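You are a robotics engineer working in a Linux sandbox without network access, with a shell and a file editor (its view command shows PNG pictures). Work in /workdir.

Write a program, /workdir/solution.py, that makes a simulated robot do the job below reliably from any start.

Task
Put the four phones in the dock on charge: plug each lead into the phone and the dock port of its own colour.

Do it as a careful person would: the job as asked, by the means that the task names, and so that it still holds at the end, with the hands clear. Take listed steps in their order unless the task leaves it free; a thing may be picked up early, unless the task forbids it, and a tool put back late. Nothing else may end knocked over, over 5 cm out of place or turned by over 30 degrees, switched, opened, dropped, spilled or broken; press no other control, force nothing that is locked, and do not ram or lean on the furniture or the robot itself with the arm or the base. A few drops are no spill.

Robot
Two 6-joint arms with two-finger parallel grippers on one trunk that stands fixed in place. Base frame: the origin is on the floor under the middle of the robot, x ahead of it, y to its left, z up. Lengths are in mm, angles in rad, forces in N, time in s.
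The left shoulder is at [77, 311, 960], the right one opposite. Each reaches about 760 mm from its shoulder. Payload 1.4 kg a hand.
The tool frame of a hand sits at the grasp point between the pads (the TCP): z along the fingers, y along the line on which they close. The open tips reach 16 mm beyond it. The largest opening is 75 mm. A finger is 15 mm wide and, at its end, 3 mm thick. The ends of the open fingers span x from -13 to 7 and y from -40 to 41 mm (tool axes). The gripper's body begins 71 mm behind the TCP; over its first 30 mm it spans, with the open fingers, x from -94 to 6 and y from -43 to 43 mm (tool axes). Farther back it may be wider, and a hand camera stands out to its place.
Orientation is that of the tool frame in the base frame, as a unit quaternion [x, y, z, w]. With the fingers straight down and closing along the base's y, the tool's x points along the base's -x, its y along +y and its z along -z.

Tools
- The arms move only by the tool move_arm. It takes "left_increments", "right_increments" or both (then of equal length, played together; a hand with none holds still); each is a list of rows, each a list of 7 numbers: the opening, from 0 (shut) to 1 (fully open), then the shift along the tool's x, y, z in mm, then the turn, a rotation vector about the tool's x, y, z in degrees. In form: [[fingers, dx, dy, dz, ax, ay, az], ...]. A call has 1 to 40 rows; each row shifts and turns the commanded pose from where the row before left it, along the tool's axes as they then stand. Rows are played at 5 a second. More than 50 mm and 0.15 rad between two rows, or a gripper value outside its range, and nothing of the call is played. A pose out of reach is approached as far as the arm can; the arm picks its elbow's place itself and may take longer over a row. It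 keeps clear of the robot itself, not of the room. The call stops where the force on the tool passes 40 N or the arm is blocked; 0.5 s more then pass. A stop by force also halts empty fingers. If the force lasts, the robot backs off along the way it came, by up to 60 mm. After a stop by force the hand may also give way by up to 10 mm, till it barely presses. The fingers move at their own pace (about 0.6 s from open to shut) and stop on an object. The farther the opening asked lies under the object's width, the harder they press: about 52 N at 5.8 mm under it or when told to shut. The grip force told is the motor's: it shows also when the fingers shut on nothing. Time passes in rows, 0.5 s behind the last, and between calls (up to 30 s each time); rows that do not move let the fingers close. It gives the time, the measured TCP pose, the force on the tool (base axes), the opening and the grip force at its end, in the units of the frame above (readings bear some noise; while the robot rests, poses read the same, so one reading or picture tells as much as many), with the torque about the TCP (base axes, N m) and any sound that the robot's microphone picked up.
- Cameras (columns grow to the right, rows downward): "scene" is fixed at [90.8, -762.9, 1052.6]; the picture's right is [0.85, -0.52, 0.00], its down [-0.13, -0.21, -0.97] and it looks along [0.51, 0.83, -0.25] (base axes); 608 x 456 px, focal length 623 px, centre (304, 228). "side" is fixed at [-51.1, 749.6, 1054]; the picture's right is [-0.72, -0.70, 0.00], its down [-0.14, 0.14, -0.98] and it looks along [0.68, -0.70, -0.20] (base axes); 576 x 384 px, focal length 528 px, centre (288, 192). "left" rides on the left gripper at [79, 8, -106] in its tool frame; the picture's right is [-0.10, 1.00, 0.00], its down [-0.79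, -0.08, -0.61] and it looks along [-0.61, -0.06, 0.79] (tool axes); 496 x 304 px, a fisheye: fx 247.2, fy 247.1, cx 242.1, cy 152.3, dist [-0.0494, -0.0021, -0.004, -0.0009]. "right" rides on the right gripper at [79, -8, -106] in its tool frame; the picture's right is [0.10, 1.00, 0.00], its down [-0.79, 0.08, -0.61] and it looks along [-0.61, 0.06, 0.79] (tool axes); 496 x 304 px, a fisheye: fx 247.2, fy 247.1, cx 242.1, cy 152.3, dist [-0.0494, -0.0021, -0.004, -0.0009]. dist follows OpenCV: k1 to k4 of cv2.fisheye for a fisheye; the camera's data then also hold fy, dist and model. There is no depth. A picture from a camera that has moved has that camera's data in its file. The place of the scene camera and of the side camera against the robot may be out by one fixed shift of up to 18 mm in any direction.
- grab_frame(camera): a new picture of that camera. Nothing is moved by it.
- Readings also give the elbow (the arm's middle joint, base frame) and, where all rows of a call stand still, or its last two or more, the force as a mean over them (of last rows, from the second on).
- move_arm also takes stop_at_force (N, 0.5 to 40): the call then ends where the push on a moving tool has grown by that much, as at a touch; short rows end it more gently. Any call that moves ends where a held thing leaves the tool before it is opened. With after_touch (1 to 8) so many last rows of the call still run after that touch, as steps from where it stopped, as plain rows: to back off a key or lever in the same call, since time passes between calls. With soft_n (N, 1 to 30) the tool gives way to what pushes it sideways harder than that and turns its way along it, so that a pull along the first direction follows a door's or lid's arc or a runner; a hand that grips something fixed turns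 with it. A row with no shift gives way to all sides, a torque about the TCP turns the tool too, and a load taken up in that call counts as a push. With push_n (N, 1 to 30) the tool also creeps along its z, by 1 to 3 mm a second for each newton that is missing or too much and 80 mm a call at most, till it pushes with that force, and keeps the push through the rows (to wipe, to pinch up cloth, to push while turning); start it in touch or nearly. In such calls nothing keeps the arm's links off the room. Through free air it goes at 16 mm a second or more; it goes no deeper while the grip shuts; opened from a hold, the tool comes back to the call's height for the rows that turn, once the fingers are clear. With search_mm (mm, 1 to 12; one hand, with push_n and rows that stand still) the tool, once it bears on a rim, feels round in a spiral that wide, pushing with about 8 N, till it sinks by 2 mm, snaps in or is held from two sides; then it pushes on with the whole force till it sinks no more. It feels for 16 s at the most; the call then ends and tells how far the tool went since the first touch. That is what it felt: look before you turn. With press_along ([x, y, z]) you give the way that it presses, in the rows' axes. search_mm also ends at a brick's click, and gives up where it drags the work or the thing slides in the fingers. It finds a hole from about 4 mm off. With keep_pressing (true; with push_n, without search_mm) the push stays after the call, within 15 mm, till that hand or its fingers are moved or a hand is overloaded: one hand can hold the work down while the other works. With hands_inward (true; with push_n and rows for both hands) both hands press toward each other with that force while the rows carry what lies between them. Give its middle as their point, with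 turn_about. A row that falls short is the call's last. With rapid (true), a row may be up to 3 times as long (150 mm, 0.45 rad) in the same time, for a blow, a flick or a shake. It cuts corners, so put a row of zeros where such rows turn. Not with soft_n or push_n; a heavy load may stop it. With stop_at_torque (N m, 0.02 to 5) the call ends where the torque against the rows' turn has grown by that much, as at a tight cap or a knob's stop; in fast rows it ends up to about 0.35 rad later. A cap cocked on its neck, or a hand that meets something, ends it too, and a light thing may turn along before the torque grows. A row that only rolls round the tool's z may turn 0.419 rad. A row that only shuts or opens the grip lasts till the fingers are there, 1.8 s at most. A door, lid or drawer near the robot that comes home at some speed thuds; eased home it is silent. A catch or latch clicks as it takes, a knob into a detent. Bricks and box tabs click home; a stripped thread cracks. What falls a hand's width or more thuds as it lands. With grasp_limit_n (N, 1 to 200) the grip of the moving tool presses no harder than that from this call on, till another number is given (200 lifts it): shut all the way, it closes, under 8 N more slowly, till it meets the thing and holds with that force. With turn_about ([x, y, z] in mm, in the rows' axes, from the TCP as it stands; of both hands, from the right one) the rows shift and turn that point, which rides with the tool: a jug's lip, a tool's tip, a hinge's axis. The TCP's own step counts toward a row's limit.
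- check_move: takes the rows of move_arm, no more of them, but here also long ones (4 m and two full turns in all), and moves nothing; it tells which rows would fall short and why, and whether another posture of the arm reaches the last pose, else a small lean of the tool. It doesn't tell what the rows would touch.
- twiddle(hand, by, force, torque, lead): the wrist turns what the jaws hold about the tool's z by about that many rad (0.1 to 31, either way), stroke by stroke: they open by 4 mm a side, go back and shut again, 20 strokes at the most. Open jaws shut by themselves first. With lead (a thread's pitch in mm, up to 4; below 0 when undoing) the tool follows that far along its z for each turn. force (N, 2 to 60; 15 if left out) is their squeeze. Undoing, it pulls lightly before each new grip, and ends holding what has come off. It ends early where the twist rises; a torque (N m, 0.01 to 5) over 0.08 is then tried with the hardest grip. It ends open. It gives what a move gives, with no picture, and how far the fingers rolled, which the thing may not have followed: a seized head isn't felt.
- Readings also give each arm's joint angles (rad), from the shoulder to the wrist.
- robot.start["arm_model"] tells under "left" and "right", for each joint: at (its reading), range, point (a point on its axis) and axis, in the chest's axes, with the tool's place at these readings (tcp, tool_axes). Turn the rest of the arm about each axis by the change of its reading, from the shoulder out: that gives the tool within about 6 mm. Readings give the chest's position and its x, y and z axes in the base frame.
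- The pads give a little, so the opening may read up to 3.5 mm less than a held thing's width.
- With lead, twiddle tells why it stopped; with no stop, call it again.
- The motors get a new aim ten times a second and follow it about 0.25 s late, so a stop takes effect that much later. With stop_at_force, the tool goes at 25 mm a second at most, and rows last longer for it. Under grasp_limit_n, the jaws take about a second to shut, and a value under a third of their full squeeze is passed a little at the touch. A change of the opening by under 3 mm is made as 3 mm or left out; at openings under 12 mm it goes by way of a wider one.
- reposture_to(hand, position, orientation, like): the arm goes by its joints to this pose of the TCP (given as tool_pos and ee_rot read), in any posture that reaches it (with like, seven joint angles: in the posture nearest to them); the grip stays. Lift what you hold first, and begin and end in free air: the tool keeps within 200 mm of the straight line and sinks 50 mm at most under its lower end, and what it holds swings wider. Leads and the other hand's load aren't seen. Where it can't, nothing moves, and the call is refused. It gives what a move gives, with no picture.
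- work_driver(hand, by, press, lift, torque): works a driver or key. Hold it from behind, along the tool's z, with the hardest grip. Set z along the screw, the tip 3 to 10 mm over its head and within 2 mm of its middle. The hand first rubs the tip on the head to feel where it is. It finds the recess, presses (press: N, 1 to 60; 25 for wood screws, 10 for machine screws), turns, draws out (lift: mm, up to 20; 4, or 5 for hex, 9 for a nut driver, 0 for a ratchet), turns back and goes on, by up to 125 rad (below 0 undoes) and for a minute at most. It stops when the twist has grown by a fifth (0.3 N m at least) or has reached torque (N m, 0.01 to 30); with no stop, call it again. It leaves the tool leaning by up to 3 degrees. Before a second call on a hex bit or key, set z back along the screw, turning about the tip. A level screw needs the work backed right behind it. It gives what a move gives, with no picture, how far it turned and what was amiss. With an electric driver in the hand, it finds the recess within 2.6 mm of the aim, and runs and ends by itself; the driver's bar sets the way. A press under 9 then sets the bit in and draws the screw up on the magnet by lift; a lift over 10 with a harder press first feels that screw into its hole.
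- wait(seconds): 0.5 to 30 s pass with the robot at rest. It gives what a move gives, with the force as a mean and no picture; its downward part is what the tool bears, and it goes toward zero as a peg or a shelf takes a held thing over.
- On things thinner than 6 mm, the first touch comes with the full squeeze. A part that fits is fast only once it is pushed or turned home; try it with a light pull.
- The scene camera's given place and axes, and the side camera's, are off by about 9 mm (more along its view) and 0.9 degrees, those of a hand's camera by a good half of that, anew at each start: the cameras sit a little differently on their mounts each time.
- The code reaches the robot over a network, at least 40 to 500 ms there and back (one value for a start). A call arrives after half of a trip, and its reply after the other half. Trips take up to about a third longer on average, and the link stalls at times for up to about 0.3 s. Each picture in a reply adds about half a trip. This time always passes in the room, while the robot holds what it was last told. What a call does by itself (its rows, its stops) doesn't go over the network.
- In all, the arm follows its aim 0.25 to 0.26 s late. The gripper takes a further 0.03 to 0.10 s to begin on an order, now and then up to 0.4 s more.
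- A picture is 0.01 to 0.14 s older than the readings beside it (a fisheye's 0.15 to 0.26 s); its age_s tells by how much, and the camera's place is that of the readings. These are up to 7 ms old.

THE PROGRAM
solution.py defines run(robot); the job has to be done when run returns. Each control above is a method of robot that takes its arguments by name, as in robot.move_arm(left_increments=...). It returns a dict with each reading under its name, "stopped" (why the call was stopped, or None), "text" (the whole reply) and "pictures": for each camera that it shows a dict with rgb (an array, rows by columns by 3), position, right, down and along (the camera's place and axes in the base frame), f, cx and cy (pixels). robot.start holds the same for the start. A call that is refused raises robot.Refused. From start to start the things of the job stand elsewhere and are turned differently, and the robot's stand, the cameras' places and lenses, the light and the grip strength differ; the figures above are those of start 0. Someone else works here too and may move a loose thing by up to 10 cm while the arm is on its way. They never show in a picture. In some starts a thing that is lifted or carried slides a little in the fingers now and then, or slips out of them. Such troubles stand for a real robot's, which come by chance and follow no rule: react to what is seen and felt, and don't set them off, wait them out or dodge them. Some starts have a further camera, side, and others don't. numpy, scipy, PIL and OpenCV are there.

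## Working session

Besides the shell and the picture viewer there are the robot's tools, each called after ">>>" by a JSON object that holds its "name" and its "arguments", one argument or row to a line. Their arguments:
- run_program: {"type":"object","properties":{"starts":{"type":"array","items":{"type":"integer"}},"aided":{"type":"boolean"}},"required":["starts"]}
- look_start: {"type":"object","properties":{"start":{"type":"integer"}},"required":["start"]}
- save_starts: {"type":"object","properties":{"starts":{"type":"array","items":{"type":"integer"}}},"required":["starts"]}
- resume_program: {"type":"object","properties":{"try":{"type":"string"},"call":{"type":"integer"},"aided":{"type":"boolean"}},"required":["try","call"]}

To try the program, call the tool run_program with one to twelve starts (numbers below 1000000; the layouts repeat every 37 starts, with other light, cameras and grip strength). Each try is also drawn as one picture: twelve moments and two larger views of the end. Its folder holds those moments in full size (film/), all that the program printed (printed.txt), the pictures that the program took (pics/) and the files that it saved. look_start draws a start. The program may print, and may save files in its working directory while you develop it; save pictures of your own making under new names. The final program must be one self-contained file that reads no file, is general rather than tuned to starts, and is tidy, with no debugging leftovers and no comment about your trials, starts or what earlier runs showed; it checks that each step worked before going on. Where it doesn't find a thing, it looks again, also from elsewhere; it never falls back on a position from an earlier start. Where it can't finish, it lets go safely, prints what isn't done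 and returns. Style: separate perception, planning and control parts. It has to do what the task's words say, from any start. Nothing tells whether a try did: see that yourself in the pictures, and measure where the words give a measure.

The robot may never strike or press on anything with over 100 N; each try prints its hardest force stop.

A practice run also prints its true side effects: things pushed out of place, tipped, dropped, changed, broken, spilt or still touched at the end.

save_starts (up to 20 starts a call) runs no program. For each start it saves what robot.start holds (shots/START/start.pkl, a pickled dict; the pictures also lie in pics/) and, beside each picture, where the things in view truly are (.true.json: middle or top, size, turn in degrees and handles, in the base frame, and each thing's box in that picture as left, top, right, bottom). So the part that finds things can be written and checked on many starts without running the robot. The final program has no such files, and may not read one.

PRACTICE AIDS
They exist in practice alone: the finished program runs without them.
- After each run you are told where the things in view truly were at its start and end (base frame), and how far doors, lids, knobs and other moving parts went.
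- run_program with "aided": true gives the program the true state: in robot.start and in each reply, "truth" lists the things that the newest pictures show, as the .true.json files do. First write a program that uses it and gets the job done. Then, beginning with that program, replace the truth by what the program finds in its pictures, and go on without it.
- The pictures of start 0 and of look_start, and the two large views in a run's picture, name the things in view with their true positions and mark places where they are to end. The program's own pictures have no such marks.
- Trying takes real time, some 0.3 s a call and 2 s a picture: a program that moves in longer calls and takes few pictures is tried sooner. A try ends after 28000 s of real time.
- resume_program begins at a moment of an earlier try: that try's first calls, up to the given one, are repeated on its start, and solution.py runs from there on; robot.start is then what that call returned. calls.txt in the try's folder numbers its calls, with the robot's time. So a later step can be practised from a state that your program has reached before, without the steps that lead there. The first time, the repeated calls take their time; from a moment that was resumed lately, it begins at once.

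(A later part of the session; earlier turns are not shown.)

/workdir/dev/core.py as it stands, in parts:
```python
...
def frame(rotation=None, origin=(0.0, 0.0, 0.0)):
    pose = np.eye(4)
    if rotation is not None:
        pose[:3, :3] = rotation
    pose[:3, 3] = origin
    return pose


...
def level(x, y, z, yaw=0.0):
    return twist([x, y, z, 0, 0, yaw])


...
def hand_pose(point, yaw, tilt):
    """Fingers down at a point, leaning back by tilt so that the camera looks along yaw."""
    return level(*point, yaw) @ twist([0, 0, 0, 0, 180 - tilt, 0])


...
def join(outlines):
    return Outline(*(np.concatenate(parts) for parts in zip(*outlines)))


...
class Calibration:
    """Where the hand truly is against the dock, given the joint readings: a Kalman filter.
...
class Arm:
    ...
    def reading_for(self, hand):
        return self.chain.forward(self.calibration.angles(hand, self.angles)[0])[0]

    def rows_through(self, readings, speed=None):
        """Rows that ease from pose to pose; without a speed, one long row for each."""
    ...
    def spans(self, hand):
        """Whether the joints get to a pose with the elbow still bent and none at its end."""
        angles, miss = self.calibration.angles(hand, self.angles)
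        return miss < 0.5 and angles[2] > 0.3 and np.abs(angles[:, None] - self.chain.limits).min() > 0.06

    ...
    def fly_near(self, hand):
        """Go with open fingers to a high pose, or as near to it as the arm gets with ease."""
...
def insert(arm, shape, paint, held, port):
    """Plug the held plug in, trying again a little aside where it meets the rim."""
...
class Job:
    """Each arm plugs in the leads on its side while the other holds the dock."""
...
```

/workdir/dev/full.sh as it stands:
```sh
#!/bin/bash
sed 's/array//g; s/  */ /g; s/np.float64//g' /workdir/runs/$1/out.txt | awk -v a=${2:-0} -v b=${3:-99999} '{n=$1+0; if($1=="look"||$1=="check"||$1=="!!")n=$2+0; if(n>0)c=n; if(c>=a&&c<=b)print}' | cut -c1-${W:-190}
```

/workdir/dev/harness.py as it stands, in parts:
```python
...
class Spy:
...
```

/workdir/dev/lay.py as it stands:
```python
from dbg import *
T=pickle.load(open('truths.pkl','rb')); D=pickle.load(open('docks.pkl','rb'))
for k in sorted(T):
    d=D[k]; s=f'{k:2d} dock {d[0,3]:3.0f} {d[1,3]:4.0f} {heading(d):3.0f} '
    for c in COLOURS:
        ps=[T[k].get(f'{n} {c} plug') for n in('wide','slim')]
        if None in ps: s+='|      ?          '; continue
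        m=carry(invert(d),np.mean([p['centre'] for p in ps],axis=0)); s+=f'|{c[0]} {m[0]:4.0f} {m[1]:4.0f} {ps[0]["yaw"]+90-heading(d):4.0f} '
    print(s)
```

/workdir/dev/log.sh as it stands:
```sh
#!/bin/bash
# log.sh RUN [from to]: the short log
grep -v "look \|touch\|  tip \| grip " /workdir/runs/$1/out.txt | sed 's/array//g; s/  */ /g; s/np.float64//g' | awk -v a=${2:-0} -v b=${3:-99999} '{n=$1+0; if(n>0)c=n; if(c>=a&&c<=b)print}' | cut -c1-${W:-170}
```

```bash
cd /workdir; for s in 5 17; do echo "#### $s"; bash dev/log.sh 023_start$s | grep -v "frozen\|lined\|hold \|heard: snap" | awk '/seated/{n++; if(n>9)next} {print}' | cut -c1-150| head -110; done
```

```text
#### 5
20 located left [447. 52.6 712.6 -2. 0.1 -0.1 0.5 -8.1 -0.4 3.2] [-2.5 -4.5 6.8]
40 located right [415.5 56.8 716.5 -1.7 0.1 0.2 0.4 -0.4 -0.8 -0.2] [-5.9 -3.4 11.2]
== connect 1 t 27
 45 plugs purple [('wide', ([155., 257., 4., -1.]), 0.99), ('slim', ([156., 214., 4., -2.]), 0.75)]
 48 plugs purple [('wide', ([161., 255., 4., 0.]), 0.52), ('slim', ([157., 213., 3., 1.]), 0.9)]
69 picked wide w 14.7 [ 8.1 -0. -1.2 0. 0.3 -0. ] (0.89, 1.0)
 70 carry [([157., 257., 22.]), ([157., 257., 22.]), ([-23., 250., 22.]), ([-23., 123., 22.]), ([-23., 123., 22.])]
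 80 in hand [ -1.7 1. -16.8] (([-35., 125., 24.]), 1, 90)
80 TROUBLE in examine_plug the plug has tipped in the fingers
89 put down [-67.2 147.4 0. 55. -30.3 -0. ]
-- recover
 106 plugs purple []
 109 plugs purple []
 112 plugs purple []
 115 plugs purple [('wide', ([-48., 174., 5., 54.]), 0.99)]
 118 plugs purple [('wide', ([-47., 175., 4., 54.]), 0.96)]
127 picked wide w 14.7 [ 1.4 0. -1.4 -0.7 0.9 0. ] (1.0, 1.0)
 128 carry [([-46., 173., 22.]), ([-23., 123., 22.]), ([-23., 123., 22.])]
 138 in hand [ 0.3 0.8 -0.4] (([-38., 125., 23.]), -1, 92)
 151 tip [ 2.4 -0.5 1.1 0.3 -0.4 0.2] F [-4.6 0.6 -0.2] (([-21., 81., 23.]), 0, 92)
 153 tip [ 5.1 0.2 0.3 0.3 -0.3 0.2] F [-9.5 1.4 -2.1] (([-18., 82., 22.]), 0, 90)
 155 tip [6.3 0.3 0.2 0.2 0.2 0.2] F [-16. 2.2 -2.9] (([-17., 82., 22.]), 0, 89)
 157 pushed True [ 0.6 -0.2 2.6] (([-13., 83., 22.]), 0, 90)
169 seated wide purple 0.1 [0.91, 0.34, 0.34] {'wide': (([-13., 83., 22.]), 0, 90), 'slim': (([ -1., 197., 4.]), 81, 90)}
 172 plugs purple []
 175 plugs purple []
 178 plugs purple []
 181 plugs purple []
 184 plugs purple []
 187 plugs purple []
 190 plugs purple []
 193 plugs purple []
 196 plugs purple []
 199 plugs purple []
== connect 0 t 148
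 202 plugs yellow []
 205 plugs yellow []
 208 plugs yellow []
 211 plugs yellow [('wide', ([-24., 376., 4., 32.]), 0.94), ('slim', ([ -3., 339., 3., 34.]), 0.69)]
 214 plugs yellow [('wide', ([-25., 376., 2., 31.]), 0.85), ('slim', ([ -3., 339., 1., 30.]), 0.86)]
232 picked slim w 11.7 [-0.3 0. -1. -0.1 0.1 0. ] (0.88, 0.88)
 233 carry [([ -4., 338., 22.]), ([ -4., 338., 22.]), ([-21., 250., 22.]), ([-21., 123., 22.]), ([-21., 123., 33.])]
 242 in hand [-0.1 -0.2 0. ] (([-32., 125., 34.]), -1, 91)
 258 tip [ 1. 0.2 0.4 0.2 -0. 0.3] F [-5.8 0.7 0.6] (([-18., 123., 51.]), 0, 91)
 260 tip [1.8 0.3 0.7 0.1 0.1 0.5] F [-13.9 1.1 -1.3] (([-17., 123., 51.]), 0, 91)
 262 tip [ 3.4 0.3 0.4 0. -0.1 -0.1] F [-14.6 -0.2 -1.7] (([-16., 123., 51.]), 0, 91)
 264 pushed True [-1.6 1.5 5.7] (([-12., 125., 51.]), 0, 91)
276 seated slim yellow -2.5 [0.94, 0.39, 0.33] {'wide': (([-57., 295., 4.]), 60, 90), 'slim': (([-12., 125., 51.]), -1, 91)}
 279 plugs yellow [('wide', ([-53., 306., 4., 61.]), 0.94)]
 282 plugs yellow [('wide', ([-53., 308., 3., 59.]), 0.94)]
291 picked wide w 14.7 [ 1.6 0. -1.1 -0.3 0.3 0. ] (0.89, 0.89)
 292 carry [([-55., 309., 22.]), ([-23., 205., 22.]), ([-23., 205., 22.])]
 300 in hand [-0. -0. 0.] (([-35., 206., 26.]), 0, 92)
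 312 tip [ 3. -0.2 0.8 -0.2 -0.7 -0.1] F [-5.1 0.2 0.1] (([-21., 165., 23.]), 0, 92)
 314 tip [ 5.5 -0.9 -0.2 -0.3 -0.5 -0.4] F [-10.2 -1.1 -3. ] (([-19., 164., 22.]), 0, 90)
 316 tip [ 7.9 -1.1 -0.3 -0.4 0.1 -0.6] F [-14.6 -0.3 -2.8] (([-17., 164., 22.]), -1, 89)
 318 tip [ 8.7 -1.2 -0.2 -0.2 0.2 -0.6] F [-14.9 -2. -4.3] (([-16., 164., 23.]), 0, 88)
 320 pushed True [-3.8 0.7 11.1] (([-15., 163., 23.]), 1, 88)
332 seated wide yellow -1.2 [0.74, 0.37, 0.31] {'wide': (([-15., 163., 23.]), 1, 88), 'slim': (([-14., 123., 51.]), 0, 91)}
== connect 2 t 265
 337 plugs green [('wide', ([ 231., -197., 4., 16.]), 0.87), ('slim', ([ 238., -240., 4., 12.]), 0.93)]
 340 plugs green [('wide', ([ 225., -198., 3., 15.]), 0.9), ('slim', ([ 234., -239., 3., 13.]), 0.6)]
348 picked wide w 14.7 [ 1.3 -0. -1. 0.1 0.1 -0. ] (0.86, 0.86)
 349 carry [([ 224., -199., 22.]), ([ 194., -250., 22.]), ([ -23., -250., 22.]), ([ -23., -123., 22.]), ([ -23., -123., 22.])]
 359 in hand [-0.1 -0.1 -0.5] (([ -37., -125., 22.]), 1, 91)
 366 tip [ 2.2 0.4 0.4 -0.3 -1.1 -0.3] F [-1.8 1.7 -1.7] (([-20., -82., 22.]), 1, 90)
 368 tip [ 5.2 -0.2 0.4 -0.4 -0.8 -0.4] F [-7.5 3.6 -2.1] (([-18., -83., 22.]), 0, 90)
 370 tip [ 6.1 -0.4 0.4 -0.3 -0.2 -0.3] F [-13.6 1.3 -1.9] (([-17., -83., 22.]), 0, 89)
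 372 pushed True [-1.7 -1.1 3.7] (([-12., -83., 22.]), 1, 89)
384 seated wide green 0.5 [0.94, 0.46, 0.4] {'wide': (([-12., -83., 22.]), 1, 90), 'slim': (([ 32., -275., 5.]), -37, 87)}
 387 plugs green [('slim', ([ 38., -281., 4., -38.]), 0.92)]
 390 plugs green [('slim', ([ 42., -284., 2., -37.]), 0.89)]
408 picked slim w 11.7 [-1. -0. -1. 0.3 0.1 -0. ] (0.76, 0.76)
 409 carry [([ 41., -282., 42.]), ([ 41., -282., 42.]), ([ -21., -250., 42.]), ([-21., -41., 42.]), ([-21., -41., 33.])]
 418 in hand [-0.1 -0.2 0. ] (([-35., -44., 34.]), 0, 86)
 427 tip [ 1.5 0. 0.8 -0.3 -0.4 -0. ] F [-5.1 -0.6 -0.2] (([-19., -42., 52.]), 1, 87)
 429 tip [ 3.1 -0.6 0.8 -0.4 -0.4 0.1] F [-11.5 1. -0.9] (([-17., -42., 52.]), 1, 87)
 431 tip [ 4.5 -0.9 0.7 -0.6 -0.2 -0.2] F [-12. 4.8 1. ] (([-16., -43., 52.]), 0, 87)
 433 pushed True [-3. -2.1 3.6] (([-13., -43., 52.]), 1, 87)
445 seated slim green -0.3 [1.0, 0.48, 0.42] {'wide': (([-12., -83., 22.]), 0, 90), 'slim': (([-13., -43., 51.]), 1, 89)}
== connect 3 t 375
 448 plugs orange [('wide', ([ 126., -230., 5., 17.]), 0.99), ('slim', ([ 143., -273., 4., 16.]), 0.87)]
 451 plugs orange [('wide', ([ 125., -229., 3., 17.]), 0.92), ('slim', ([ 142., -272., 3., 17.]), 0.66)]
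460 picked wide w 14.7 [ 0.7 -0. -1.1 0.2 0.2 -0. ] (1.0, 1.0)
 461 carry [([ 124., -229., 22.]), ([ 124., -250., 22.]), ([ -23., -250., 22.]), ([ -23., -205., 22.]), ([ -23., -205., 22.])]
 470 in hand [-0.3 -0.5 0. ] (([ -34., -206., 20.]), 1, 90)
 478 tip [ 1.8 0.4 0.5 0.1 -0.6 -0.1] F [-0.9 -0.4 -2.8] (([ -20., -165., 22.]), 1, 89)
 480 tip [ 3.7 0.1 0.4 -0. -0.9 -0.4] F [-10.3 -0.3 -1.4] (([ -19., -165., 22.]), 1, 89)
 482 tip [ 5.6 -0. 0.6 -0.1 -0.3 -0.4] F [-14.6 0.9 -4.3] (([ -17., -165., 23.]), 1, 88)
 484 pushed True [-4.4 -1.4 5.4] (([ -12., -165., 23.]), 1, 88)
496 seated wide orange 0.4 [0.97, 0.49, 0.4] {'wide': (([ -12., -165., 23.]), 1, 88), 'slim': (([ 14., -284., 4.]), -18, 90)}
 499 plugs orange [('slim', ([ 23., -290., 4., -22.]), 0.83)]
 502 plugs orange [('slim', ([ 25., -288., 3., -19.]), 0.88)]
510 picked slim w 11.7 [ 0.9 -0. -1.1 0.2 0.2 -0. ] (0.88, 0.88)
 511 carry [([ 23., -289., 42.]), ([ 23., -289., 42.]), ([ -21., -250., 42.]), ([ -21., -123., 42.]), ([ -21., -123., 33.])]
 520 in hand [ 0.1 0.2 -0.3] (([ -34., -127., 33.]), 1, 91)
 529 tip [ 1.1 -0.2 1.9 0.1 -0.4 -0.2] F [-5.4 -1.4 0. ] (([ -19., -124., 52.]), 1, 91)
 531 tip [ 2. -0.4 1.2 0.1 -0.5 -0.2] F [-7.7 1.2 -2. ] (([ -18., -125., 52.]), 1, 91)
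 533 tip [ 3.8 -0.5 1.4 -0.2 -0.6 0. ] F [-11.9 5.1 -2.3] (([ -16., -125., 52.]), 1, 91)
 535 pushed True [0.1 0.2 2.6] (([ -15., -124., 51.]), 0, 91)
547 seated slim orange -0.9 [0.73, 0.48, 0.42] {'wide': (([ -15., -164., 22.]), -1, 90), 'slim': (([ -15., -124., 51.]), 0, 91)}
552 seated slim yellow -0.0 [1.0, 0.48, 0.42] {'wide': (([-13., 165., 22.]), -1, 90), 'slim': (([-12., 124., 51.]), 0, 91)}
555 seated wide yellow -0.9 [0.71, 0.4, 0.31] {'wide': (([-13., 165., 22.]), -1, 90), 'slim': (([-12., 124., 51.]), 0, 91)}
== connect 1 t 475
 577 plugs purple []
 580 plugs purple []
 583 plugs purple []
 586 plugs purple []
 589 plugs purple []
 592 plugs purple []
#### 17
22 located left [423.1 -51.7 709.1 2.6 0.9 1. 0. -5.2 1.7 6.7] [ 2.4 -4. -2.4]
42 located right [419.3 -47.5 710.6 3.4 -0.1 0.4 0.7 -3.8 0.1 0.1] [ 2.1 -1.3 -1.3]
== connect 1 t 25
 47 plugs purple [('wide', ([190., 269., 4., -31.]), 0.91), ('slim', ([168., 235., 4., -29.]), 0.81)]
 50 plugs purple [('wide', ([191., 272., 2., -31.]), 0.73), ('slim', ([169., 236., 2., -33.]), 0.78)]
60 picked slim w 11.7 [ 0.1 -0. -1. 0.3 0.1 -0. ] (0.74, 0.76)
 61 carry [([168., 235., 22.]), ([168., 250., 22.]), ([-21., 250., 22.]), ([-21., 41., 22.]), ([-21., 41., 33.])]
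 71 in hand [-0.1 -0.2 0. ] (([-31., 43., 29.]), -1, 90)
 83 tip [ 0.4 -1.1 1.3 -0.2 -0.4 0.4] F [-4.1 2.7 -1.5] (([-19., 40., 52.]), -1, 90)
 85 tip [ 2.3 -0.4 0.8 -0.2 -0.5 0.6] F [-10.7 -2.5 -1.7] (([-17., 41., 51.]), -1, 90)
 87 tip [ 3.6 -0.1 1.4 -0.1 -0.4 0.4] F [-14.2 -0.1 0.2] (([-16., 42., 52.]), -1, 90)
 89 pushed True [-4.7 2.4 4.2] (([-13., 42., 51.]), -1, 90)
101 seated slim purple 0.1 [0.91, 0.48, 0.42] {'wide': (([ -4., 211., 4.]), 39, 90), 'slim': (([-13., 42., 51.]), 0, 90)}
 104 plugs purple [('wide', ([ 4., 219., 4., 40.]), 0.99)]
== connect 0 t 72
 107 plugs yellow [('slim', ([127., 331., 3., -9.]), 0.67)]
 110 plugs yellow [('wide', ([139., 373., 1., -8.]), 0.68), ('slim', ([130., 331., 1., -16.]), 0.7)]
129 picked slim w 11.8 [-0.2 -0. -1. 0.2 -0.1 0. ] (0.74, 0.82)
 130 carry [([129., 330., 22.]), ([129., 330., 22.]), ([-21., 250., 22.]), ([-21., 123., 22.]), ([-21., 123., 33.])]
 139 in hand [0.1 0.3 0. ] (([-33., 125., 32.]), -1, 91)
 146 tip [-0.4 0. 0.3 -0.1 -0.3 0.6] F [-6.7 2.6 3.9] (([-19., 124., 50.]), -1, 92)
 148 tip [ 1.3 0.4 0.3 0.2 -0.5 0.2] F [-11.2 -0.3 -0.4] (([-17., 124., 50.]), -1, 92)
 150 tip [ 2.4 0.5 0.5 0.2 -0.3 0.3] F [-16.1 -1.3 -1.2] (([-16., 124., 51.]), -1, 92)
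 !! 151 stopped in row 2 (right hand): the force on the tool passed its limit at 40 N (the readings are from after the stop); the commanded pose is no
 152 pushed True [-6.6 -0.9 11. ] (([-13., 124., 50.]), -1, 94)
164 seated slim yellow -1.9 [0.73, 0.36, 0.36] {'wide': (([ -7., 285., 4.]), 41, 90), 'slim': (([-13., 124., 50.]), 0, 93)}
 167 plugs yellow [('wide', ([ 1., 294., 3., 42.]), 0.89)]
 170 plugs yellow [('wide', ([ 5., 296., 3., 41.]), 0.9)]
178 picked wide w 14.8 [-0.6 0. -1. -0.1 0.1 0. ] (0.8, 0.8)
 179 carry [([ 2., 293., 22.]), ([ 2., 293., 22.]), ([-23., 250., 22.]), ([-23., 205., 22.]), ([-23., 205., 22.])]
 188 in hand [-0. -0. 0.] (([-34., 208., 21.]), 0, 94)
 195 tip [ 1.4 0.9 -0.4 -0.3 -0.2 0.2] F [-2.8 0.2 -3.5] (([-22., 166., 21.]), -1, 92)
 197 tip [ 3.4 -0.1 -0.5 -0.4 -0. 0.1] F [-9.2 -2.4 -6.5] (([-20., 166., 21.]), -1, 92)
 199 tip [ 5. -0.2 -0.6 -0.3 0.1 -0. ] F [-12.9 -0.2 -5.5] (([-18., 166., 22.]), -1, 91)
 201 tip [ 8. -0.5 -0.2 0.1 -0.1 -0.5] F [-10.5 -4.4 -10.7] (([-18., 163., 22.]), 0, 91)
 203 pushed True [ 3.2 -1.2 0.6] (([-14., 163., 22.]), 2, 89)
215 seated wide yellow 0.7 [0.8, 0.34, 0.26] {'wide': (([-14., 163., 22.]), 2, 90), 'slim': (([-14., 122., 51.]), 0, 92)}
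== connect 2 t 153
 220 plugs green [('wide', ([ 123., -239., 4., 1.]), 0.97), ('slim', ([ 122., -282., 4., 0.]), 0.99)]
 223 plugs green [('wide', ([ 123., -239., 3., -1.]), 0.94), ('slim', ([ 123., -282., 4., -1.]), 0.54)]
234 picked wide w 14.7 [ 1.9 -0. -0.9 0.2 -0.2 0. ] (1.0, 1.0)
 235 carry [([ 123., -238., 22.]), ([ 123., -250., 22.]), ([ -23., -250., 22.]), ([ -23., -123., 22.]), ([ -23., -123., 22.])]
 244 in hand [-0.1 -0.3 0. ] (([ -37., -125., 20.]), 0, 90)
 253 tip [ 0.8 -0.8 0.3 -0.3 -0.5 0.2] F [-1.4 -0.1 -1.6] (([-22., -83., 22.]), -1, 90)
 255 tip [ 2.3 -0.3 0.3 -0.5 -0.6 -0.1] F [-10.8 -1. -4.9] (([-20., -83., 22.]), -1, 90)
 257 tip [ 4.6 -0.1 0.5 -0.3 0. -0.1] F [-9.2 0.7 -6.7] (([-18., -82., 22.]), -1, 89)
 259 tip [ 5.2 -0.2 0.5 -0.3 0.2 -0. ] F [-11.1 2. -5.8] (([-17., -82., 22.]), -1, 89)
 261 pushed True [-3.1 0.4 8.2] (([-13., -82., 23.]), 0, 87)
273 seated wide green 0.5 [0.94, 0.34, 0.29] {'wide': (([-13., -82., 23.]), 0, 87), 'slim': (([ -24., -247., 4.]), -44, 90)}
 276 plugs green [('slim', ([ -17., -256., 4., -49.]), 0.78)]
 279 plugs green [('slim', ([ -14., -256., 4., -44.]), 0.96)]
295 picked slim w 11.7 [ 0.1 0. -1. -0. -0. -0. ] (0.97, 0.97)
 296 carry [([ -13., -256., 42.]), ([-21., -41., 42.]), ([-21., -41., 33.])]
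 305 in hand [-0.3 -0.6 0. ] (([-37., -44., 32.]), -2, 90)
 314 tip [ 0.9 0. 2.6 -0.3 -0.3 0.2] F [-5.3 -0.2 -1.2] (([-19., -41., 53.]), -1, 90)
 316 tip [ 2. -0.2 2.6 -0.4 -0.5 0.1] F [-11. -1.8 -0.1] (([-18., -42., 53.]), -1, 90)
 318 tip [ 3.8 -0.1 1.8 -0.5 -0.5 -0. ] F [-16. -1.1 -1.6] (([-16., -41., 53.]), -1, 90)
 320 pushed True [-1.5 0.4 2.9] (([-13., -42., 51.]), 0, 90)
332 seated slim green 0.1 [0.97, 0.36, 0.3] {'wide': (([-13., -82., 22.]), -1, 89), 'slim': (([-13., -42., 51.]), 0, 90)}
== connect 3 t 243
 335 plugs orange [('wide', ([ 94., -342., 4., 3.]), 0.74), ('slim', ([ 101., -382., 4., 10.]), 0.96)]
 338 plugs orange [('wide', ([ 94., -340., 3., 9.]), 0.89), ('slim', ([ 102., -382., 2., 9.]), 0.91)]
347 picked wide w 14.8 [ 1.1 0. -0.9 -0.2 -0.3 -0. ] (0.97, 0.97)
 348 carry [([ 93., -342., 22.]), ([ 93., -342., 22.]), ([ -23., -250., 22.]), ([ -23., -205., 22.]), ([ -23., -205., 22.])]
 358 in hand [-0. -0.1 0. ] (([ -35., -208., 22.]), 0, 91)
 369 tip [ 2.2 0.4 1.9 0. -0.6 0.2] F [-5.3 -0.5 0.5] (([ -22., -165., 24.]), -1, 92)
 371 tip [ 3.6 0.6 -0.3 0.3 -0.2 -0. ] F [-9. 0. -3.7] (([ -21., -165., 22.]), 0, 90)
 373 tip [ 5.3 0.8 -0.6 -0. -0.1 0.5] F [-12.2 1.3 -8.3] (([ -20., -165., 22.]), -1, 90)
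 375 tip [ 6.4 1. -0.6 -0.1 0.4 0.6] F [-11.3 1.4 -7.7] (([ -19., -164., 22.]), -1, 89)
 377 tip [ 8.6 1.3 0.2 -0.2 -0.4 0.7] F [-14.1 1.3 -7.5] (([ -20., -163., 23.]), -2, 88)
 379 tip [12.2 -0.6 1.9 -0.4 -2. 0.3] F [-16.5 -0.6 -10.6] (([ -18., -163., 24.]), -2, 84)
 381 tip [ 9.3 0.5 3.8 -2. 2.7 -0.8] F [-16. 0.4 -4.8] (([ -16., -163., 26.]), -2, 77)
 383 tip [ 8.4 0.4 4.9 -0.5 -3.6 -0.4] F [-18.1 1.1 3.2] (([ -16., -164., 24.]), -1, 83)
 385 tip [ 8.8 0.4 1.3 -0.2 8.6 0.3] F [-28.9 0.4 8.7] (([ -15., -164., 26.]), 0, 77)
 387 heard: pop
 387 pushed True [-1. -0.5 0.8] (([ -42., -155., 15.]), -5, 58)
405 seated wide orange None [0.34, 0.34, 0.29] {'wide': (([ -41., -156., 4.]), 14, 90), 'slim': (([ -43., -308., 4.]), -43, 90)}
 408 plugs orange []
 411 plugs orange []
 414 plugs orange []
 417 plugs orange [('slim', ([ -36., -316., 4., -49.]), 0.8)]
 420 plugs orange [('slim', ([ -30., -317., 2., -43.]), 0.85)]
430 picked slim w 11.8 [ 1.3 -0. -0.9 0.3 -0.3 0. ] (0.97, 0.97)
 431 carry [([ -32., -317., 42.]), ([ -21., -123., 42.]), ([ -21., -123., 33.])]
 440 in hand [-0.1 -0.2 0. ] (([ -36., -123., 31.]), -1, 89)
 448 tip [ 0.4 -0. 0.2 -0. 0. 0.2] F [-3.9 0.3 -1.5] (([ -18., -123., 51.]), 0, 90)
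 450 tip [ 1.3 0.4 0.6 -0.1 0.3 -0. ] F [-8.3 -0.3 -0.3] (([ -17., -123., 52.]), 0, 90)
 452 tip [ 2.5 0.7 1.5 -0. 0.5 0.3] F [-12.4 -0.3 -1.2] (([ -16., -122., 53.]), 0, 90)
 454 pushed True [-1.9 0.7 5.8] (([ -12., -123., 51.]), 0, 90)
466 seated slim orange -2.1 [0.91, 0.36, 0.3] {'wide': (([ -34., -145., 4.]), -54, 90), 'slim': (([ -12., -123., 51.]), 0, 90)}
 469 plugs orange []
 472 plugs orange []
 475 plugs orange []
 478 plugs orange []
 481 plugs orange []
 484 plugs orange []
 487 plugs orange []
 490 plugs orange []
 493 plugs orange []
 496 plugs orange []
501 seated slim yellow -1.6 [0.79, 0.48, 0.33] {'wide': (([-14., 164., 22.]), 0, 91), 'slim': (([-15., 123., 50.]), 1, 92)}
504 seated wide yellow 0.5 [0.8, 0.46, 0.37] {'wide': (([-14., 164., 22.]), 0, 91), 'slim': (([-15., 123., 50.]), 1, 92)}
 530 tip [ 5.4 0.2 -0.7 -0.4 -0.3 0.2] F [-3.9 -1.3 -0.4] (([-13., 41., 51.]), 0, 92)
 532 tip [ 5.4 0.5 0.5 -0.5 -0.2 0.3] F [-12.3 -1. -0.3] (([-13., 41., 52.]), 0, 92)
 534 tip [ 5.5 0.8 -0.3 -0.3 -0.1 0.1] F [-11.8 -7. -1.1] (([-13., 41., 51.]), 0, 91)
 536 tip [ 5.5 0.7 0.5 -0.3 0.5 -0.1] F [-20.2 -3. -1.3] (([-13., 41., 52.]), 0, 91)
 538 tip [ 5.5 0.8 -0.1 -0.3 0.4 -0.1] F [-15.6 -6.9 -0.9] (([-13., 41., 51.]), 0, 91)
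 540 tip [ 5.4 0.8 2. 0.3 -0.1 0.1] F [-25. -2.1 -1.8] (([-13., 42., 53.]), 0, 91)
 542 tip [ 5.4 1. 1. -0.1 4. -0.4] F [-25.2 -1.7 -0.9] (([-13., 42., 53.]), -1, 87)
 544 tip [ 5.5 1. 0.2 -0.3 -3. -0.1] F [-15.3 -7.2 -3. ] (([-13., 42., 50.]), -1, 94)
```

```bash
cd /workdir; bash dev/full.sh 023_start1 268 300 | cut -c1-150; ls runs/023_start1 | awk -F_ '$1>=268 && $1<=300' | tr '\n' ' '; cat dev/shots.py; python dev/lay.py | head -50
```

```text
 270 plugs green [('slim', ([ 27., -226., 3., -51.]), 0.85)]
 270 grip slim None
 271 grip slim (-3, (27.0))
 273 plugs green [('slim', ([ 26., -227., 3., -55.]), 0.87)]
 273 grip slim None
 274 grip slim (6, (22.0))
 276 plugs green []
 276 grip slim None
 277 grip slim (6, (22.0))
 282 touch [ 14. -208.8 3.3 -54.8 -6. 0.1] aim [ 13.8 -209.2] [-3.8 -2.2 2.7]
284 picked slim w 11.9 [-1.9 0. -1. -0.6 -0.1 -0. ] (0.82, 0.82)
 289 touch [ -60.2 -117.3 3.7 -55. -5.8 0.3] aim [ -59.8 -117. ] [-3.8 -2.7 7. ]
291 put down [ -59.8 -117. 0. -55.1 -5.9 0.6]
 296 plugs green [('slim', ([ -31., -235., 4., -63.]), 0.89)]
 297 grip slim (30, (27.0))
 299 plugs green [('slim', ([ -31., -236., 3., -65.]), 0.87)]
 300 grip slim (30, (27.0))
270_right.pkl 273_right.pkl 276_right.pkl 283_right.pkl 296_right.pkl 299_right.pkl from dbg import *
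run,out,cols,k=sys.argv[1],sys.argv[2],int(sys.argv[3]),float(sys.argv[4])
ims=[]
for n in sys.argv[5:]:
    r=run
    if ':' in n: r,n=n.split(':'); r=run.split('_start')[0]+'_start'+r
    f=sorted(glob.glob(f'/workdir/runs/{r}/[0-9]*_*t.pkl'),key=lambda f:abs(int(f.split('/')[-1].split('_')[0])-int(n)+.1))[0]
    p,d=kept(f); im=canvas(p,k); cv2.putText(im,r[4:]+' '+f.split('/')[-1][:-4],(3,16),0,.55,(0,0,255),2); ims.append(im)
cv2.imwrite('/workdir/v/'+out,grid(ims,cols))Traceback (most recent call last):
  File "/workdir/dev/lay.py", line 2, in <module>
    T=pickle.load(open('truths.pkl','rb')); D=pickle.load(open('docks.pkl','rb'))
                  ~~~~^^^^^^^^^^^^^^^^^^^
FileNotFoundError: [Errno 2] No such file or directory: 'truths.pkl'
```

```bash
cd /workdir/dev; python lay.py | head -50; python shots.py 023_start1 a.png 3 1.0 270 283 296 3:74 5:80 5:172
```

```text
 0 dock 496    5  -4 |y  110  397   36 |p   11  242   -2 |g  280 -209   14 |o  126 -348   26 
 1 dock 473   70   3 |y   46  367  -22 |p  145  244  -19 |g   87 -253  -27 |o   15 -376  -40 
 2 dock 444  -37   6 |y   71  307  -15 |p  174  260  -31 |g   12 -271   -9 |o  107 -308  -43 
 3 dock 372  125  -3 |y   39  331   15 |p  111  237    7 |g  140 -237    8 |o    2 -333   32 
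 4 dock 388   28  -9 |y   18  303   39 |p  115  271   12 |g  132 -241   12 |o   83 -333   20 
 5 dock 418   55  -1 |y  -22  350   30 |p  142  234    0 |g  213 -224   14 |o  136 -252    1 
 6 dock 371   69   1 |y   57  332  -19 |p   21  241  -21 |g   36 -254   -3 |o  142 -243   15 
 7 dock 463  126   3 |y  136  301  -21 |p   56  234  -23 |g  286 -239   -4 |o   50 -358   24 
 8 dock 414   28  -5 |y   28  361   18 |p  109  269  -13 |g  227 -220   25 |o  148 -299  -24 
 9 dock 470   42   3 |y   99  358   13 |p   13  245  -19 |g   64 -233   -7 |o  -41 -308    7 
10 dock 428   -6   2 |y  107  374  -16 |p  112  274   -6 |g   74 -233    0 |o  103 -319   -1 
11 dock 419   -5   8 |y   70  353  -19 |p   65  274  -17 |g   -6 -245   22 |o   58 -357  -16 
12 dock 422   54   1 |y   90  383   -2 |p   56  233   -7 |g   97 -251   -4 |o   57 -373   15 
13 dock 420   96  -3 |y   83  384   39 |p   63  264    3 |g   21 -238    1 |o  219 -189   17 
14 dock 353  146  -1 |y   69  397   32 |p  142  308    5 |g  197 -195    5 |o   80 -309   27 
15 dock 344   48  -0 |y  108  378   24 |p   78  268   10 |g  220 -207   -9 |o   88 -336  -29 
16 dock 434  111   3 |y  154  363  -37 |p  117  246   16 |g   72 -251  -13 |o  230 -239   33 
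17 dock 407  -46   4 |y  125  355  -11 |p  172  259  -33 |g  107 -260   -2 |o   78 -361    8 
18 dock 433  110   4 |y   85  348   -4 |p   88  252  -17 |g  100 -239    3 |o  -25 -333  -25 
19 dock 467   11  -6 |y  106  346    8 |p    8  260    6 |g  144 -239   19 |o   54 -352  -20 
20 dock 499    6   1 |y   52  319   35 |p  154  293  -12 |g    3 -237    3 |o  256 -224    9 
21 dock 434   -2  -7 |y  -83  384  -24 |p   54  320   14 |g  217 -123   10 |o   85 -300   -2 
22 dock 484  -32  -4 |y   68  369    9 |p  132  255   28 |g   81 -240  -11 |o  153 -361   20 
23 dock 505  -35  -0 |y   12  322  -30 |p  100  261   -1 |g  206 -220   14 |o   68 -345  -20 
24 dock 407  175  -4 |y   18  303   12 |p  118  253   10 |g  246 -218   -2 |o   77 -352  -31 
25 dock 531  182   4 |y   63  330  -20 |p   86  239  -12 |g   15 -277   -6 |o  -62 -356  -30 
26 dock 450  113  -5 |y   13  361   35 |p   26  253   -6 |g  173 -232   14 |o   80 -328   -8 
27 dock 394   19  -0 |y  -30  302  -10 |p  118  266    8 |g   12 -264  -15 |o   72 -359    2 
28 dock 380  107   1 |y   31  318   -9 |p  122  271  -10 |g   71 -257    8 |o   91 -359    7 
29 dock 347   56  -3 |y  100  335   -1 |p  158  245    7 |g  103 -243    5 |o   65 -359   13 
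30 dock 408   64   3 |y  132  345  -23 |p   93  254   -7 |g   56 -241    1 |o    0 -351   -4 
31 dock 486  117   2 |y  132  359   24 |p  119  272  -11 |g   62 -252   -7 |o   87 -351  -19 
32 dock 455   75   2 |y  140  310  -28 |p  144  228   -2 |g   64 -281   -1 |o  112 -359   -6 
33 dock 504    5   2 |y  143  334  -14 |p   79  247    3 |g  206 -237    2 |o   39 -339  -24 
34 dock 523    6 -12 |y   22  382   30 |p  -23  256   11 |g  155 -228    6 |o  135 -359  -15 
35 dock 388  110  -3 |y   71  358   28 |p   68  252    4 |g  123 -233   10 |o   71 -323  -10 
36 dock 400   74   1 |y   80  319   28 |p  167  234    6 |g  215 -248  -10 |o  150 -250   -6 
```

View /workdir/v/a.png

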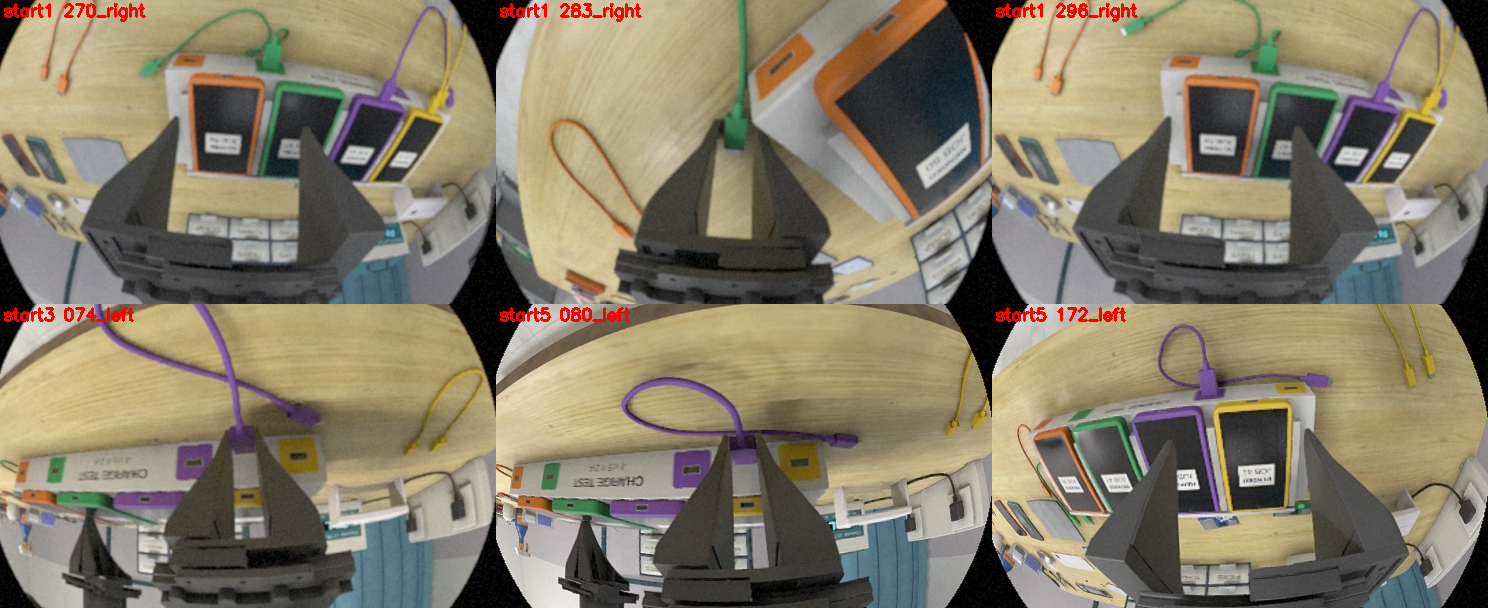

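```bash
cd /workdir; bash dev/full.sh 023_start29 40 330 | grep -v "frozen\|lined\|hold \|heard: snap\| tip \|look \|touch" | cut -c1-150| awk '!(/check/ && ++n>12)' | head -70; echo; echo '### 32'; bash dev/log.sh 023_start32 | grep  "seated\|TROUBLE\|!!\|put down\|picked" | cut -c1-150| head -24
```

```text
40 located right [341.7 53. 720.7 -3.8 -0.2 0.3 0.1 1.5 0.3 -1.8] [-4.3 -3.5 4.9]
== connect 1 t 26
 45 plugs purple [('wide', ([170., 268., 4., 4.]), 0.9), ('slim', ([175., 226., 4., 6.]), 0.87)]
 46 grip slim (18, (22.0))
 48 plugs purple [('wide', ([177., 267., 4., 8.]), 0.7), ('slim', ([176., 223., 4., 7.]), 0.8)]
 49 grip slim (18, (27.0))
55 picked slim w 11.8 [ 1.3 0. -1. -0.2 -0.1 -0. ] (0.7, 0.7)
 56 carry [([174., 224., 22.]), ([174., 250., 22.]), ([-21., 250., 22.]), ([-21., 41., 22.]), ([-21., 41., 33.])]
 66 in hand [-0.1 -0.4 1.4] (([-34., 42., 29.]), -1, 91)
 91 pushed True [-3.1 2.1 7.1] (([-13., 42., 50.]), 0, 93)
103 seated slim purple 0.1 [0.88, 0.48, 0.55] {'wide': (([ -6., 209., 4.]), 43, 90), 'slim': (([-13., 42., 50.]), 0, 92)}
 106 plugs purple [('wide', ([ 3., 219., 5., 44.]), 0.99)]
 106 grip wide None
 106 grip wide None
== connect 0 t 80
 109 plugs yellow [('wide', ([115., 356., 4., -3.]), 0.69), ('slim', ([111., 313., 4., -7.]), 0.83)]
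 110 grip slim (30, (27.0))
 112 plugs yellow [('wide', ([117., 353., 2., -6.]), 0.86), ('slim', ([112., 310., 2., -12.]), 0.85)]
 113 grip slim (30, (27.0))
121 picked slim w 11.8 [ 0.6 -0. -1. 0.1 0.1 -0. ] (0.7, 0.7)
 check 122 left hand would fall short: row 4, 5 (row 4: the arm would meet the robot's body; short by 67.0 mm and 0.052 rad; another posture of the ar
 check 123 left hand would fall short: row 4, 5 (row 4: the arm would meet the robot's body; short by 80.0 mm and 0.0 rad; another posture of the arm 
 124 carry [([110., 311., 22.]), ([110., 311., 22.]), ([-16., 250., 22.]), ([-16., 123., 22.]), ([-16., 123., 33.])]
 132 in hand [-0. -0.1 0. ] (([-28., 124., 32.]), -1, 90)
 !! 144 stopped in row 5 (right hand): the force on the tool passed its limit at 40 N (the readings are from after the stop); the commanded pose is no
 145 pushed True [-7.3 -0.2 13.9] (([-13., 124., 51.]), 0, 90)
157 seated slim yellow -2.0 [0.85, 0.85, 0.39] {'wide': (([ -4., 282., 4.]), 39, 90), 'slim': (([-13., 124., 51.]), 0, 90)}
 160 plugs yellow [('wide', ([ 6., 292., 4., 40.]), 0.97)]
 161 grip wide (30, (30.0))
 163 plugs yellow [('wide', ([ 9., 292., 3., 38.]), 0.91)]
 164 grip wide (30, (30.0))
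173 picked wide w 14.7 [-0.7 0. -0.8 -0.1 -0.5 -0. ] (0.71, 0.74)
 check 174 left hand would fall short: row 4, 5 (row 4: the arm would meet the robot's body; short by 33.0 mm and 0.227 rad; another posture of the ar
 check 175 left hand would fall short: row 4, 5 (row 4: the arm would meet the robot's body; short by 42.0 mm and 0.0 rad; another posture of the arm 
 176 carry [([ 7., 289., 22.]), ([ 7., 289., 22.]), ([-18., 250., 22.]), ([-18., 205., 22.]), ([-18., 205., 22.])]
 186 in hand [0. 0.1 0. ] (([-31., 208., 22.]), 0, 93)
 !! 188 None ["left hand out of reach, approached as far as the arm can: row 6 (row 6: the arm would meet the robot's body; short by 4.0 mm and 0.0 ra
188 TROUBLE in line_up the left arm was held up
 check 189 left hand would fall short: row 2, 3, 4, 5 (row 2: the arm would meet the robot's body; short by 23.0 mm and 0.0 rad; another posture of th
 check 190 left hand would fall short: row 1, 2, 3, 4, 5 (row 1: the arm would meet the robot's body; short by 50.0 mm and 0.0 rad; another posture of
 check 191 left hand would fall short: row 2, 3, 4, 5 (row 2: the arm would meet the robot's body; short by 18.0 mm and 0.0 rad; another posture of th
 check 192 left hand would fall short: row 1, 2, 3, 4, 5 (row 1: the arm would meet the robot's body; short by 50.0 mm and 0.0 rad; another posture of
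 check 193 left hand would fall short: row 2, 3, 4, 5 (row 2: the arm would meet the robot's body; short by 38.0 mm and 0.0 rad; another posture of th
 check 194 left hand would fall short: row 1, 2, 3, 4, 5 (row 1: the arm would meet the robot's body; short by 50.0 mm and 0.0 rad; another posture of
 check 195 left hand would fall short: row 2, 3, 4, 5 (row 2: the arm would meet the robot's body; short by 33.0 mm and 0.0 rad; another posture of th
 check 196 left hand would fall short: row 1, 2, 3, 4, 5 (row 1: the arm would meet the robot's body; short by 50.0 mm and 0.0 rad; another posture of
237 put down [-39.2 188.2 0. -0.2 -31. 0.5]
-- recover
 254 plugs yellow []
 257 plugs yellow []
 260 plugs yellow []
 263 plugs yellow []
 266 plugs yellow []
 269 plugs yellow []
 272 plugs yellow []
 275 plugs yellow []
 278 plugs yellow []
 281 plugs yellow []
== connect 2 t 180
 286 plugs green [('wide', ([ 111., -216., 3., 9.]), 0.78), ('slim', ([ 114., -258., 3., 8.]), 0.91)]
 286 grip wide None
 288 grip slim (24, (27.0))
 290 plugs green [('wide', ([ 115., -217., 3., 6.]), 0.88), ('slim', ([ 119., -259., 2., 7.]), 0.89)]
 290 grip wide None
 292 grip slim (24, (27.0))
301 picked slim w 11.8 [ 1.9 -0. -1. 0.2 -0.1 0. ] (0.82, 0.82)
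 318 carry [([ 119., -258., 72.]), ([ 119., -258., 72.]), ([ -12., -250., 72.]), ([-12., -41., 72.]), ([-12., -41., 33.])]
 328 in hand [0.4 0.6 0. ] (([-26., -41., 30.]), -1, 91)

### 32
63 picked wide w 14.8 [-1. 0. -1. -0. 0.1 0. ] (0.71, 0.94)
106 seated wide purple 0.3 [0.94, 0.37, 0.29] {'wide': (([-14., 83., 22.]), 0, 89), 'slim': (([ -5., 197., 4.]), 81, 90)}
170 picked slim w 11.8 [ 1.6 -0. -0.9 0.2 -0.2 0. ] (0.36, 0.82)
207 seated slim yellow 0.4 [1.0, 0.48, 0.45] {'wide': (([ -0., 276., 4.]), 36, 90), 'slim': (([-14., 123., 51.]), 0, 91)}
221 picked wide w 14.8 [-1.2 -0. -1.1 0. 0.4 -0. ] (0.97, 0.97)
263 seated wide yellow 0.4 [0.94, 0.37, 0.29] {'wide': (([-13., 164., 22.]), 0, 89), 'slim': (([-13., 123., 51.]), 0, 91)}
282 picked wide w 14.8 [ 0.3 0. -0.9 -0.2 -0.3 -0. ] (0.97, 0.97)
322 seated wide green 0.1 [0.91, 0.4, 0.29] {'wide': (([-14., -83., 22.]), 0, 90), 'slim': (([ -17., -241., 4.]), -41, 90)}
335 picked slim w 11.8 [-0.3 -0. -0.9 0.2 -0.2 0. ] (1.0, 1.0)
483 seated slim green 0.3 [0.97, 0.82, 0.39] {'wide': (([-14., -83., 22.]), 0, 90), 'slim': (([-14., -42., 50.]), 0, 92)}
499 picked wide w 14.8 [ 0.5 -0. -0.8 0.2 -0.5 0. ] (0.97, 0.97)
535 seated wide orange 0.1 [0.97, 0.37, 0.29] {'wide': (([ -14., -164., 22.]), 0, 90), 'slim': (([ 5., -324., 4.]), -35, 90)}
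549 picked slim w 11.8 [-0.5 -0. -1. 0.4 -0.1 0. ] (0.97, 0.97)
 !! 573 stopped in row 4 (left hand): the force on the tool passed its limit at 40 N (the readings are from after the stop); the commanded pose is now
586 seated slim orange 0.3 [0.91, 1.0, 0.36] {'wide': (([ -14., -164., 22.]), 0, 90), 'slim': (([ -13., -124., 50.]), 0, 92)}
591 seated slim yellow 0.2 [1.0, 0.36, 0.3] {'wide': (([-14., 164., 22.]), 0, 91), 'slim': (([-14., 124., 51.]), 0, 92)}
594 seated wide yellow -0.0 [0.69, 0.34, 0.34] {'wide': (([-14., 164., 22.]), 0, 91), 'slim': (([-14., 124., 51.]), 0, 92)}
597 seated wide purple 0.4 [1.0, 0.37, 0.29] {'wide': (([-14., 82., 22.]), 0, 91), 'slim': (([-11., 181., 4.]), 87, 90)}
602 seated slim green 0.6 [0.91, 0.91, 0.42] {'wide': (([-14., -83., 22.]), 0, 90), 'slim': (([-14., -42., 51.]), 1, 91)}
605 seated wide green 0.4 [0.97, 0.83, 0.31] {'wide': (([-14., -83., 22.]), 0, 90), 'slim': (([-14., -42., 51.]), 1, 91)}
608 seated slim orange 0.3 [1.0, 0.58, 0.45] {'wide': (([ -14., -164., 22.]), 0, 90), 'slim': (([ -13., -124., 50.]), 0, 92)}
611 seated wide orange 0.1 [1.0, 0.6, 0.34] {'wide': (([ -14., -164., 22.]), 0, 90), 'slim': (([ -13., -124., 50.]), 0, 92)}
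646 seated slim yellow -2.1 [0.67, 0.42, 0.3] {'wide': (([-14., 164., 22.]), 0, 91), 'slim': (([-14., 124., 51.]), 0, 92)}
649 seated wide yellow -1.1 [0.63, 0.29, 0.26] {'wide': (([-14., 164., 22.]), 0, 91), 'slim': (([-14., 124., 51.]), 0, 92)}
```

```bash
cd /workdir; cat > dev/probe2.py <<'EOF'
from harness import *
import re
def run(robot):
    robot=Spy(robot)
    import harness; PP=harness.P; harness.P=lambda *a:None
    job=Job(robot); out={}
    for arm in (job.left,):
        arm.calibration=Calibration(arm.chain,level(0,0,720))
        arm.fly_near(hand_pose((400,250,120),0,10))
        for z in (0,22,75):
          for yaw in (-90,-45,0,45,90):
            for tilt in (0,15,23,30):
                if z!=22 and tilt in (15,23): continue
                row=[]
                for y in (-100,-50,0,50,100,150,200,250,300,350,400,450):
                    a,b=hand_pose((430,y,z),yaw,tilt),hand_pose((130,y,z),yaw,tilt)
                    if not arm.spans(a): row.append('  --'); continue
                    rows=arm.rows_through([arm.reading_for(a),frame(origin=(0,0,720))@b])
                    t=robot.check_move(left_increments=rows)['text']
                    m=re.search(r'row (\d): ([^;]*); short by ([\d.]+) mm',t)
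                    if not m: row.append('  ok'); continue
                    out[m.group(2)]=1
                    row.append('  r1' if m.group(1)=='1' else '%3d%s'%(130+float(m.group(3)),'b' if 'body' in m.group(2) else 'j'))
                PP('z%3d yaw%4d tilt%3d'%(z,yaw,tilt),' '.join(row))
    PP(out)
EOF
cat > solution.py <<'EOF'
import sys; sys.path.insert(0,'/workdir/dev')
from probe2 import run
EOF
```

```text
(no output)
```

>>> {"name": "run_program", "arguments": {
  "starts": [29],
  "aided": true
}}

```text
start 29: the program ran to its end; ended at 53 s after 405 calls; force stops 0; side effects: none; picture: runs/024_start29/film.png
truly, at the start (base frame, mm): yellow lead middle [379.0, 390.0, 722.0]; wide yellow plug middle [466.0, 406.0, 724.0], turned -94.0 degrees; slim yellow plug middle [463.0, 364.0, 724.0], turned -94.0 degrees; purple lead middle [432.0, 286.0, 722.0]; wide purple plug middle [516.0, 313.0, 724.0], turned -86.0 degrees; slim purple plug middle [519.0, 271.0, 724.0], turned -86.0 degrees; green lead middle [351.0, -195.0, 722.0]; wide green plug middle [436.0, -171.0, 724.0], turned -88.0 degrees; slim green plug middle [438.0, -213.0, 724.0], turned -88.0 degrees; orange lead middle [309.0, -321.0, 722.0]; wide orange plug middle [389.0, -286.0, 724.0], turned -80.0 degrees; slim orange plug middle [397.0, -327.0, 724.0], turned -80.0 degrees; orange phone middle [410.0, -70.0, 771.0], turned -93.0 degrees; green phone middle [414.0, 11.0, 771.0], turned -93.0 degrees; purple phone middle [418.0, 93.0, 771.0], turned -93.0 degrees; charging dock middle [419.0, 52.0, 748.0], turned -93.0 degrees
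truly, at the end (base frame, mm): yellow lead middle [379.0, 390.0, 722.0]; wide yellow plug middle [466.0, 406.0, 724.0], turned -94.0 degrees; slim yellow plug middle [463.0, 364.0, 724.0], turned -94.0 degrees; purple lead middle [432.0, 286.0, 722.0]; wide purple plug middle [516.0, 313.0, 724.0], turned -86.0 degrees; slim purple plug middle [519.0, 271.0, 724.0], turned -86.0 degrees; green lead middle [351.0, -195.0, 722.0]; wide green plug middle [436.0, -171.0, 724.0], turned -88.0 degrees; slim green plug middle [438.0, -213.0, 724.0], turned -88.0 degrees; orange lead middle [309.0, -321.0, 722.0]; wide orange plug middle [389.0, -286.0, 724.0], turned -80.0 degrees; slim orange plug middle [397.0, -327.0, 724.0], turned -80.0 degrees; yellow phone middle [422.0, 175.0, 771.0], turned -93.0 degrees; purple phone middle [418.0, 93.0, 771.0], turned -93.0 degrees; green circuit board middle [575.0, 230.0, 721.0], turned 85.0 degrees; curing lamp key middle [595.0, 340.0, 784.0], slid to -0.0 (shut 0.0, open 2.0)
truly, parts that move: curing lamp key slides from 0 (shut) to 2 (open) mm: -0 at the start, -0 to -0 on the way, -0 at the end
```

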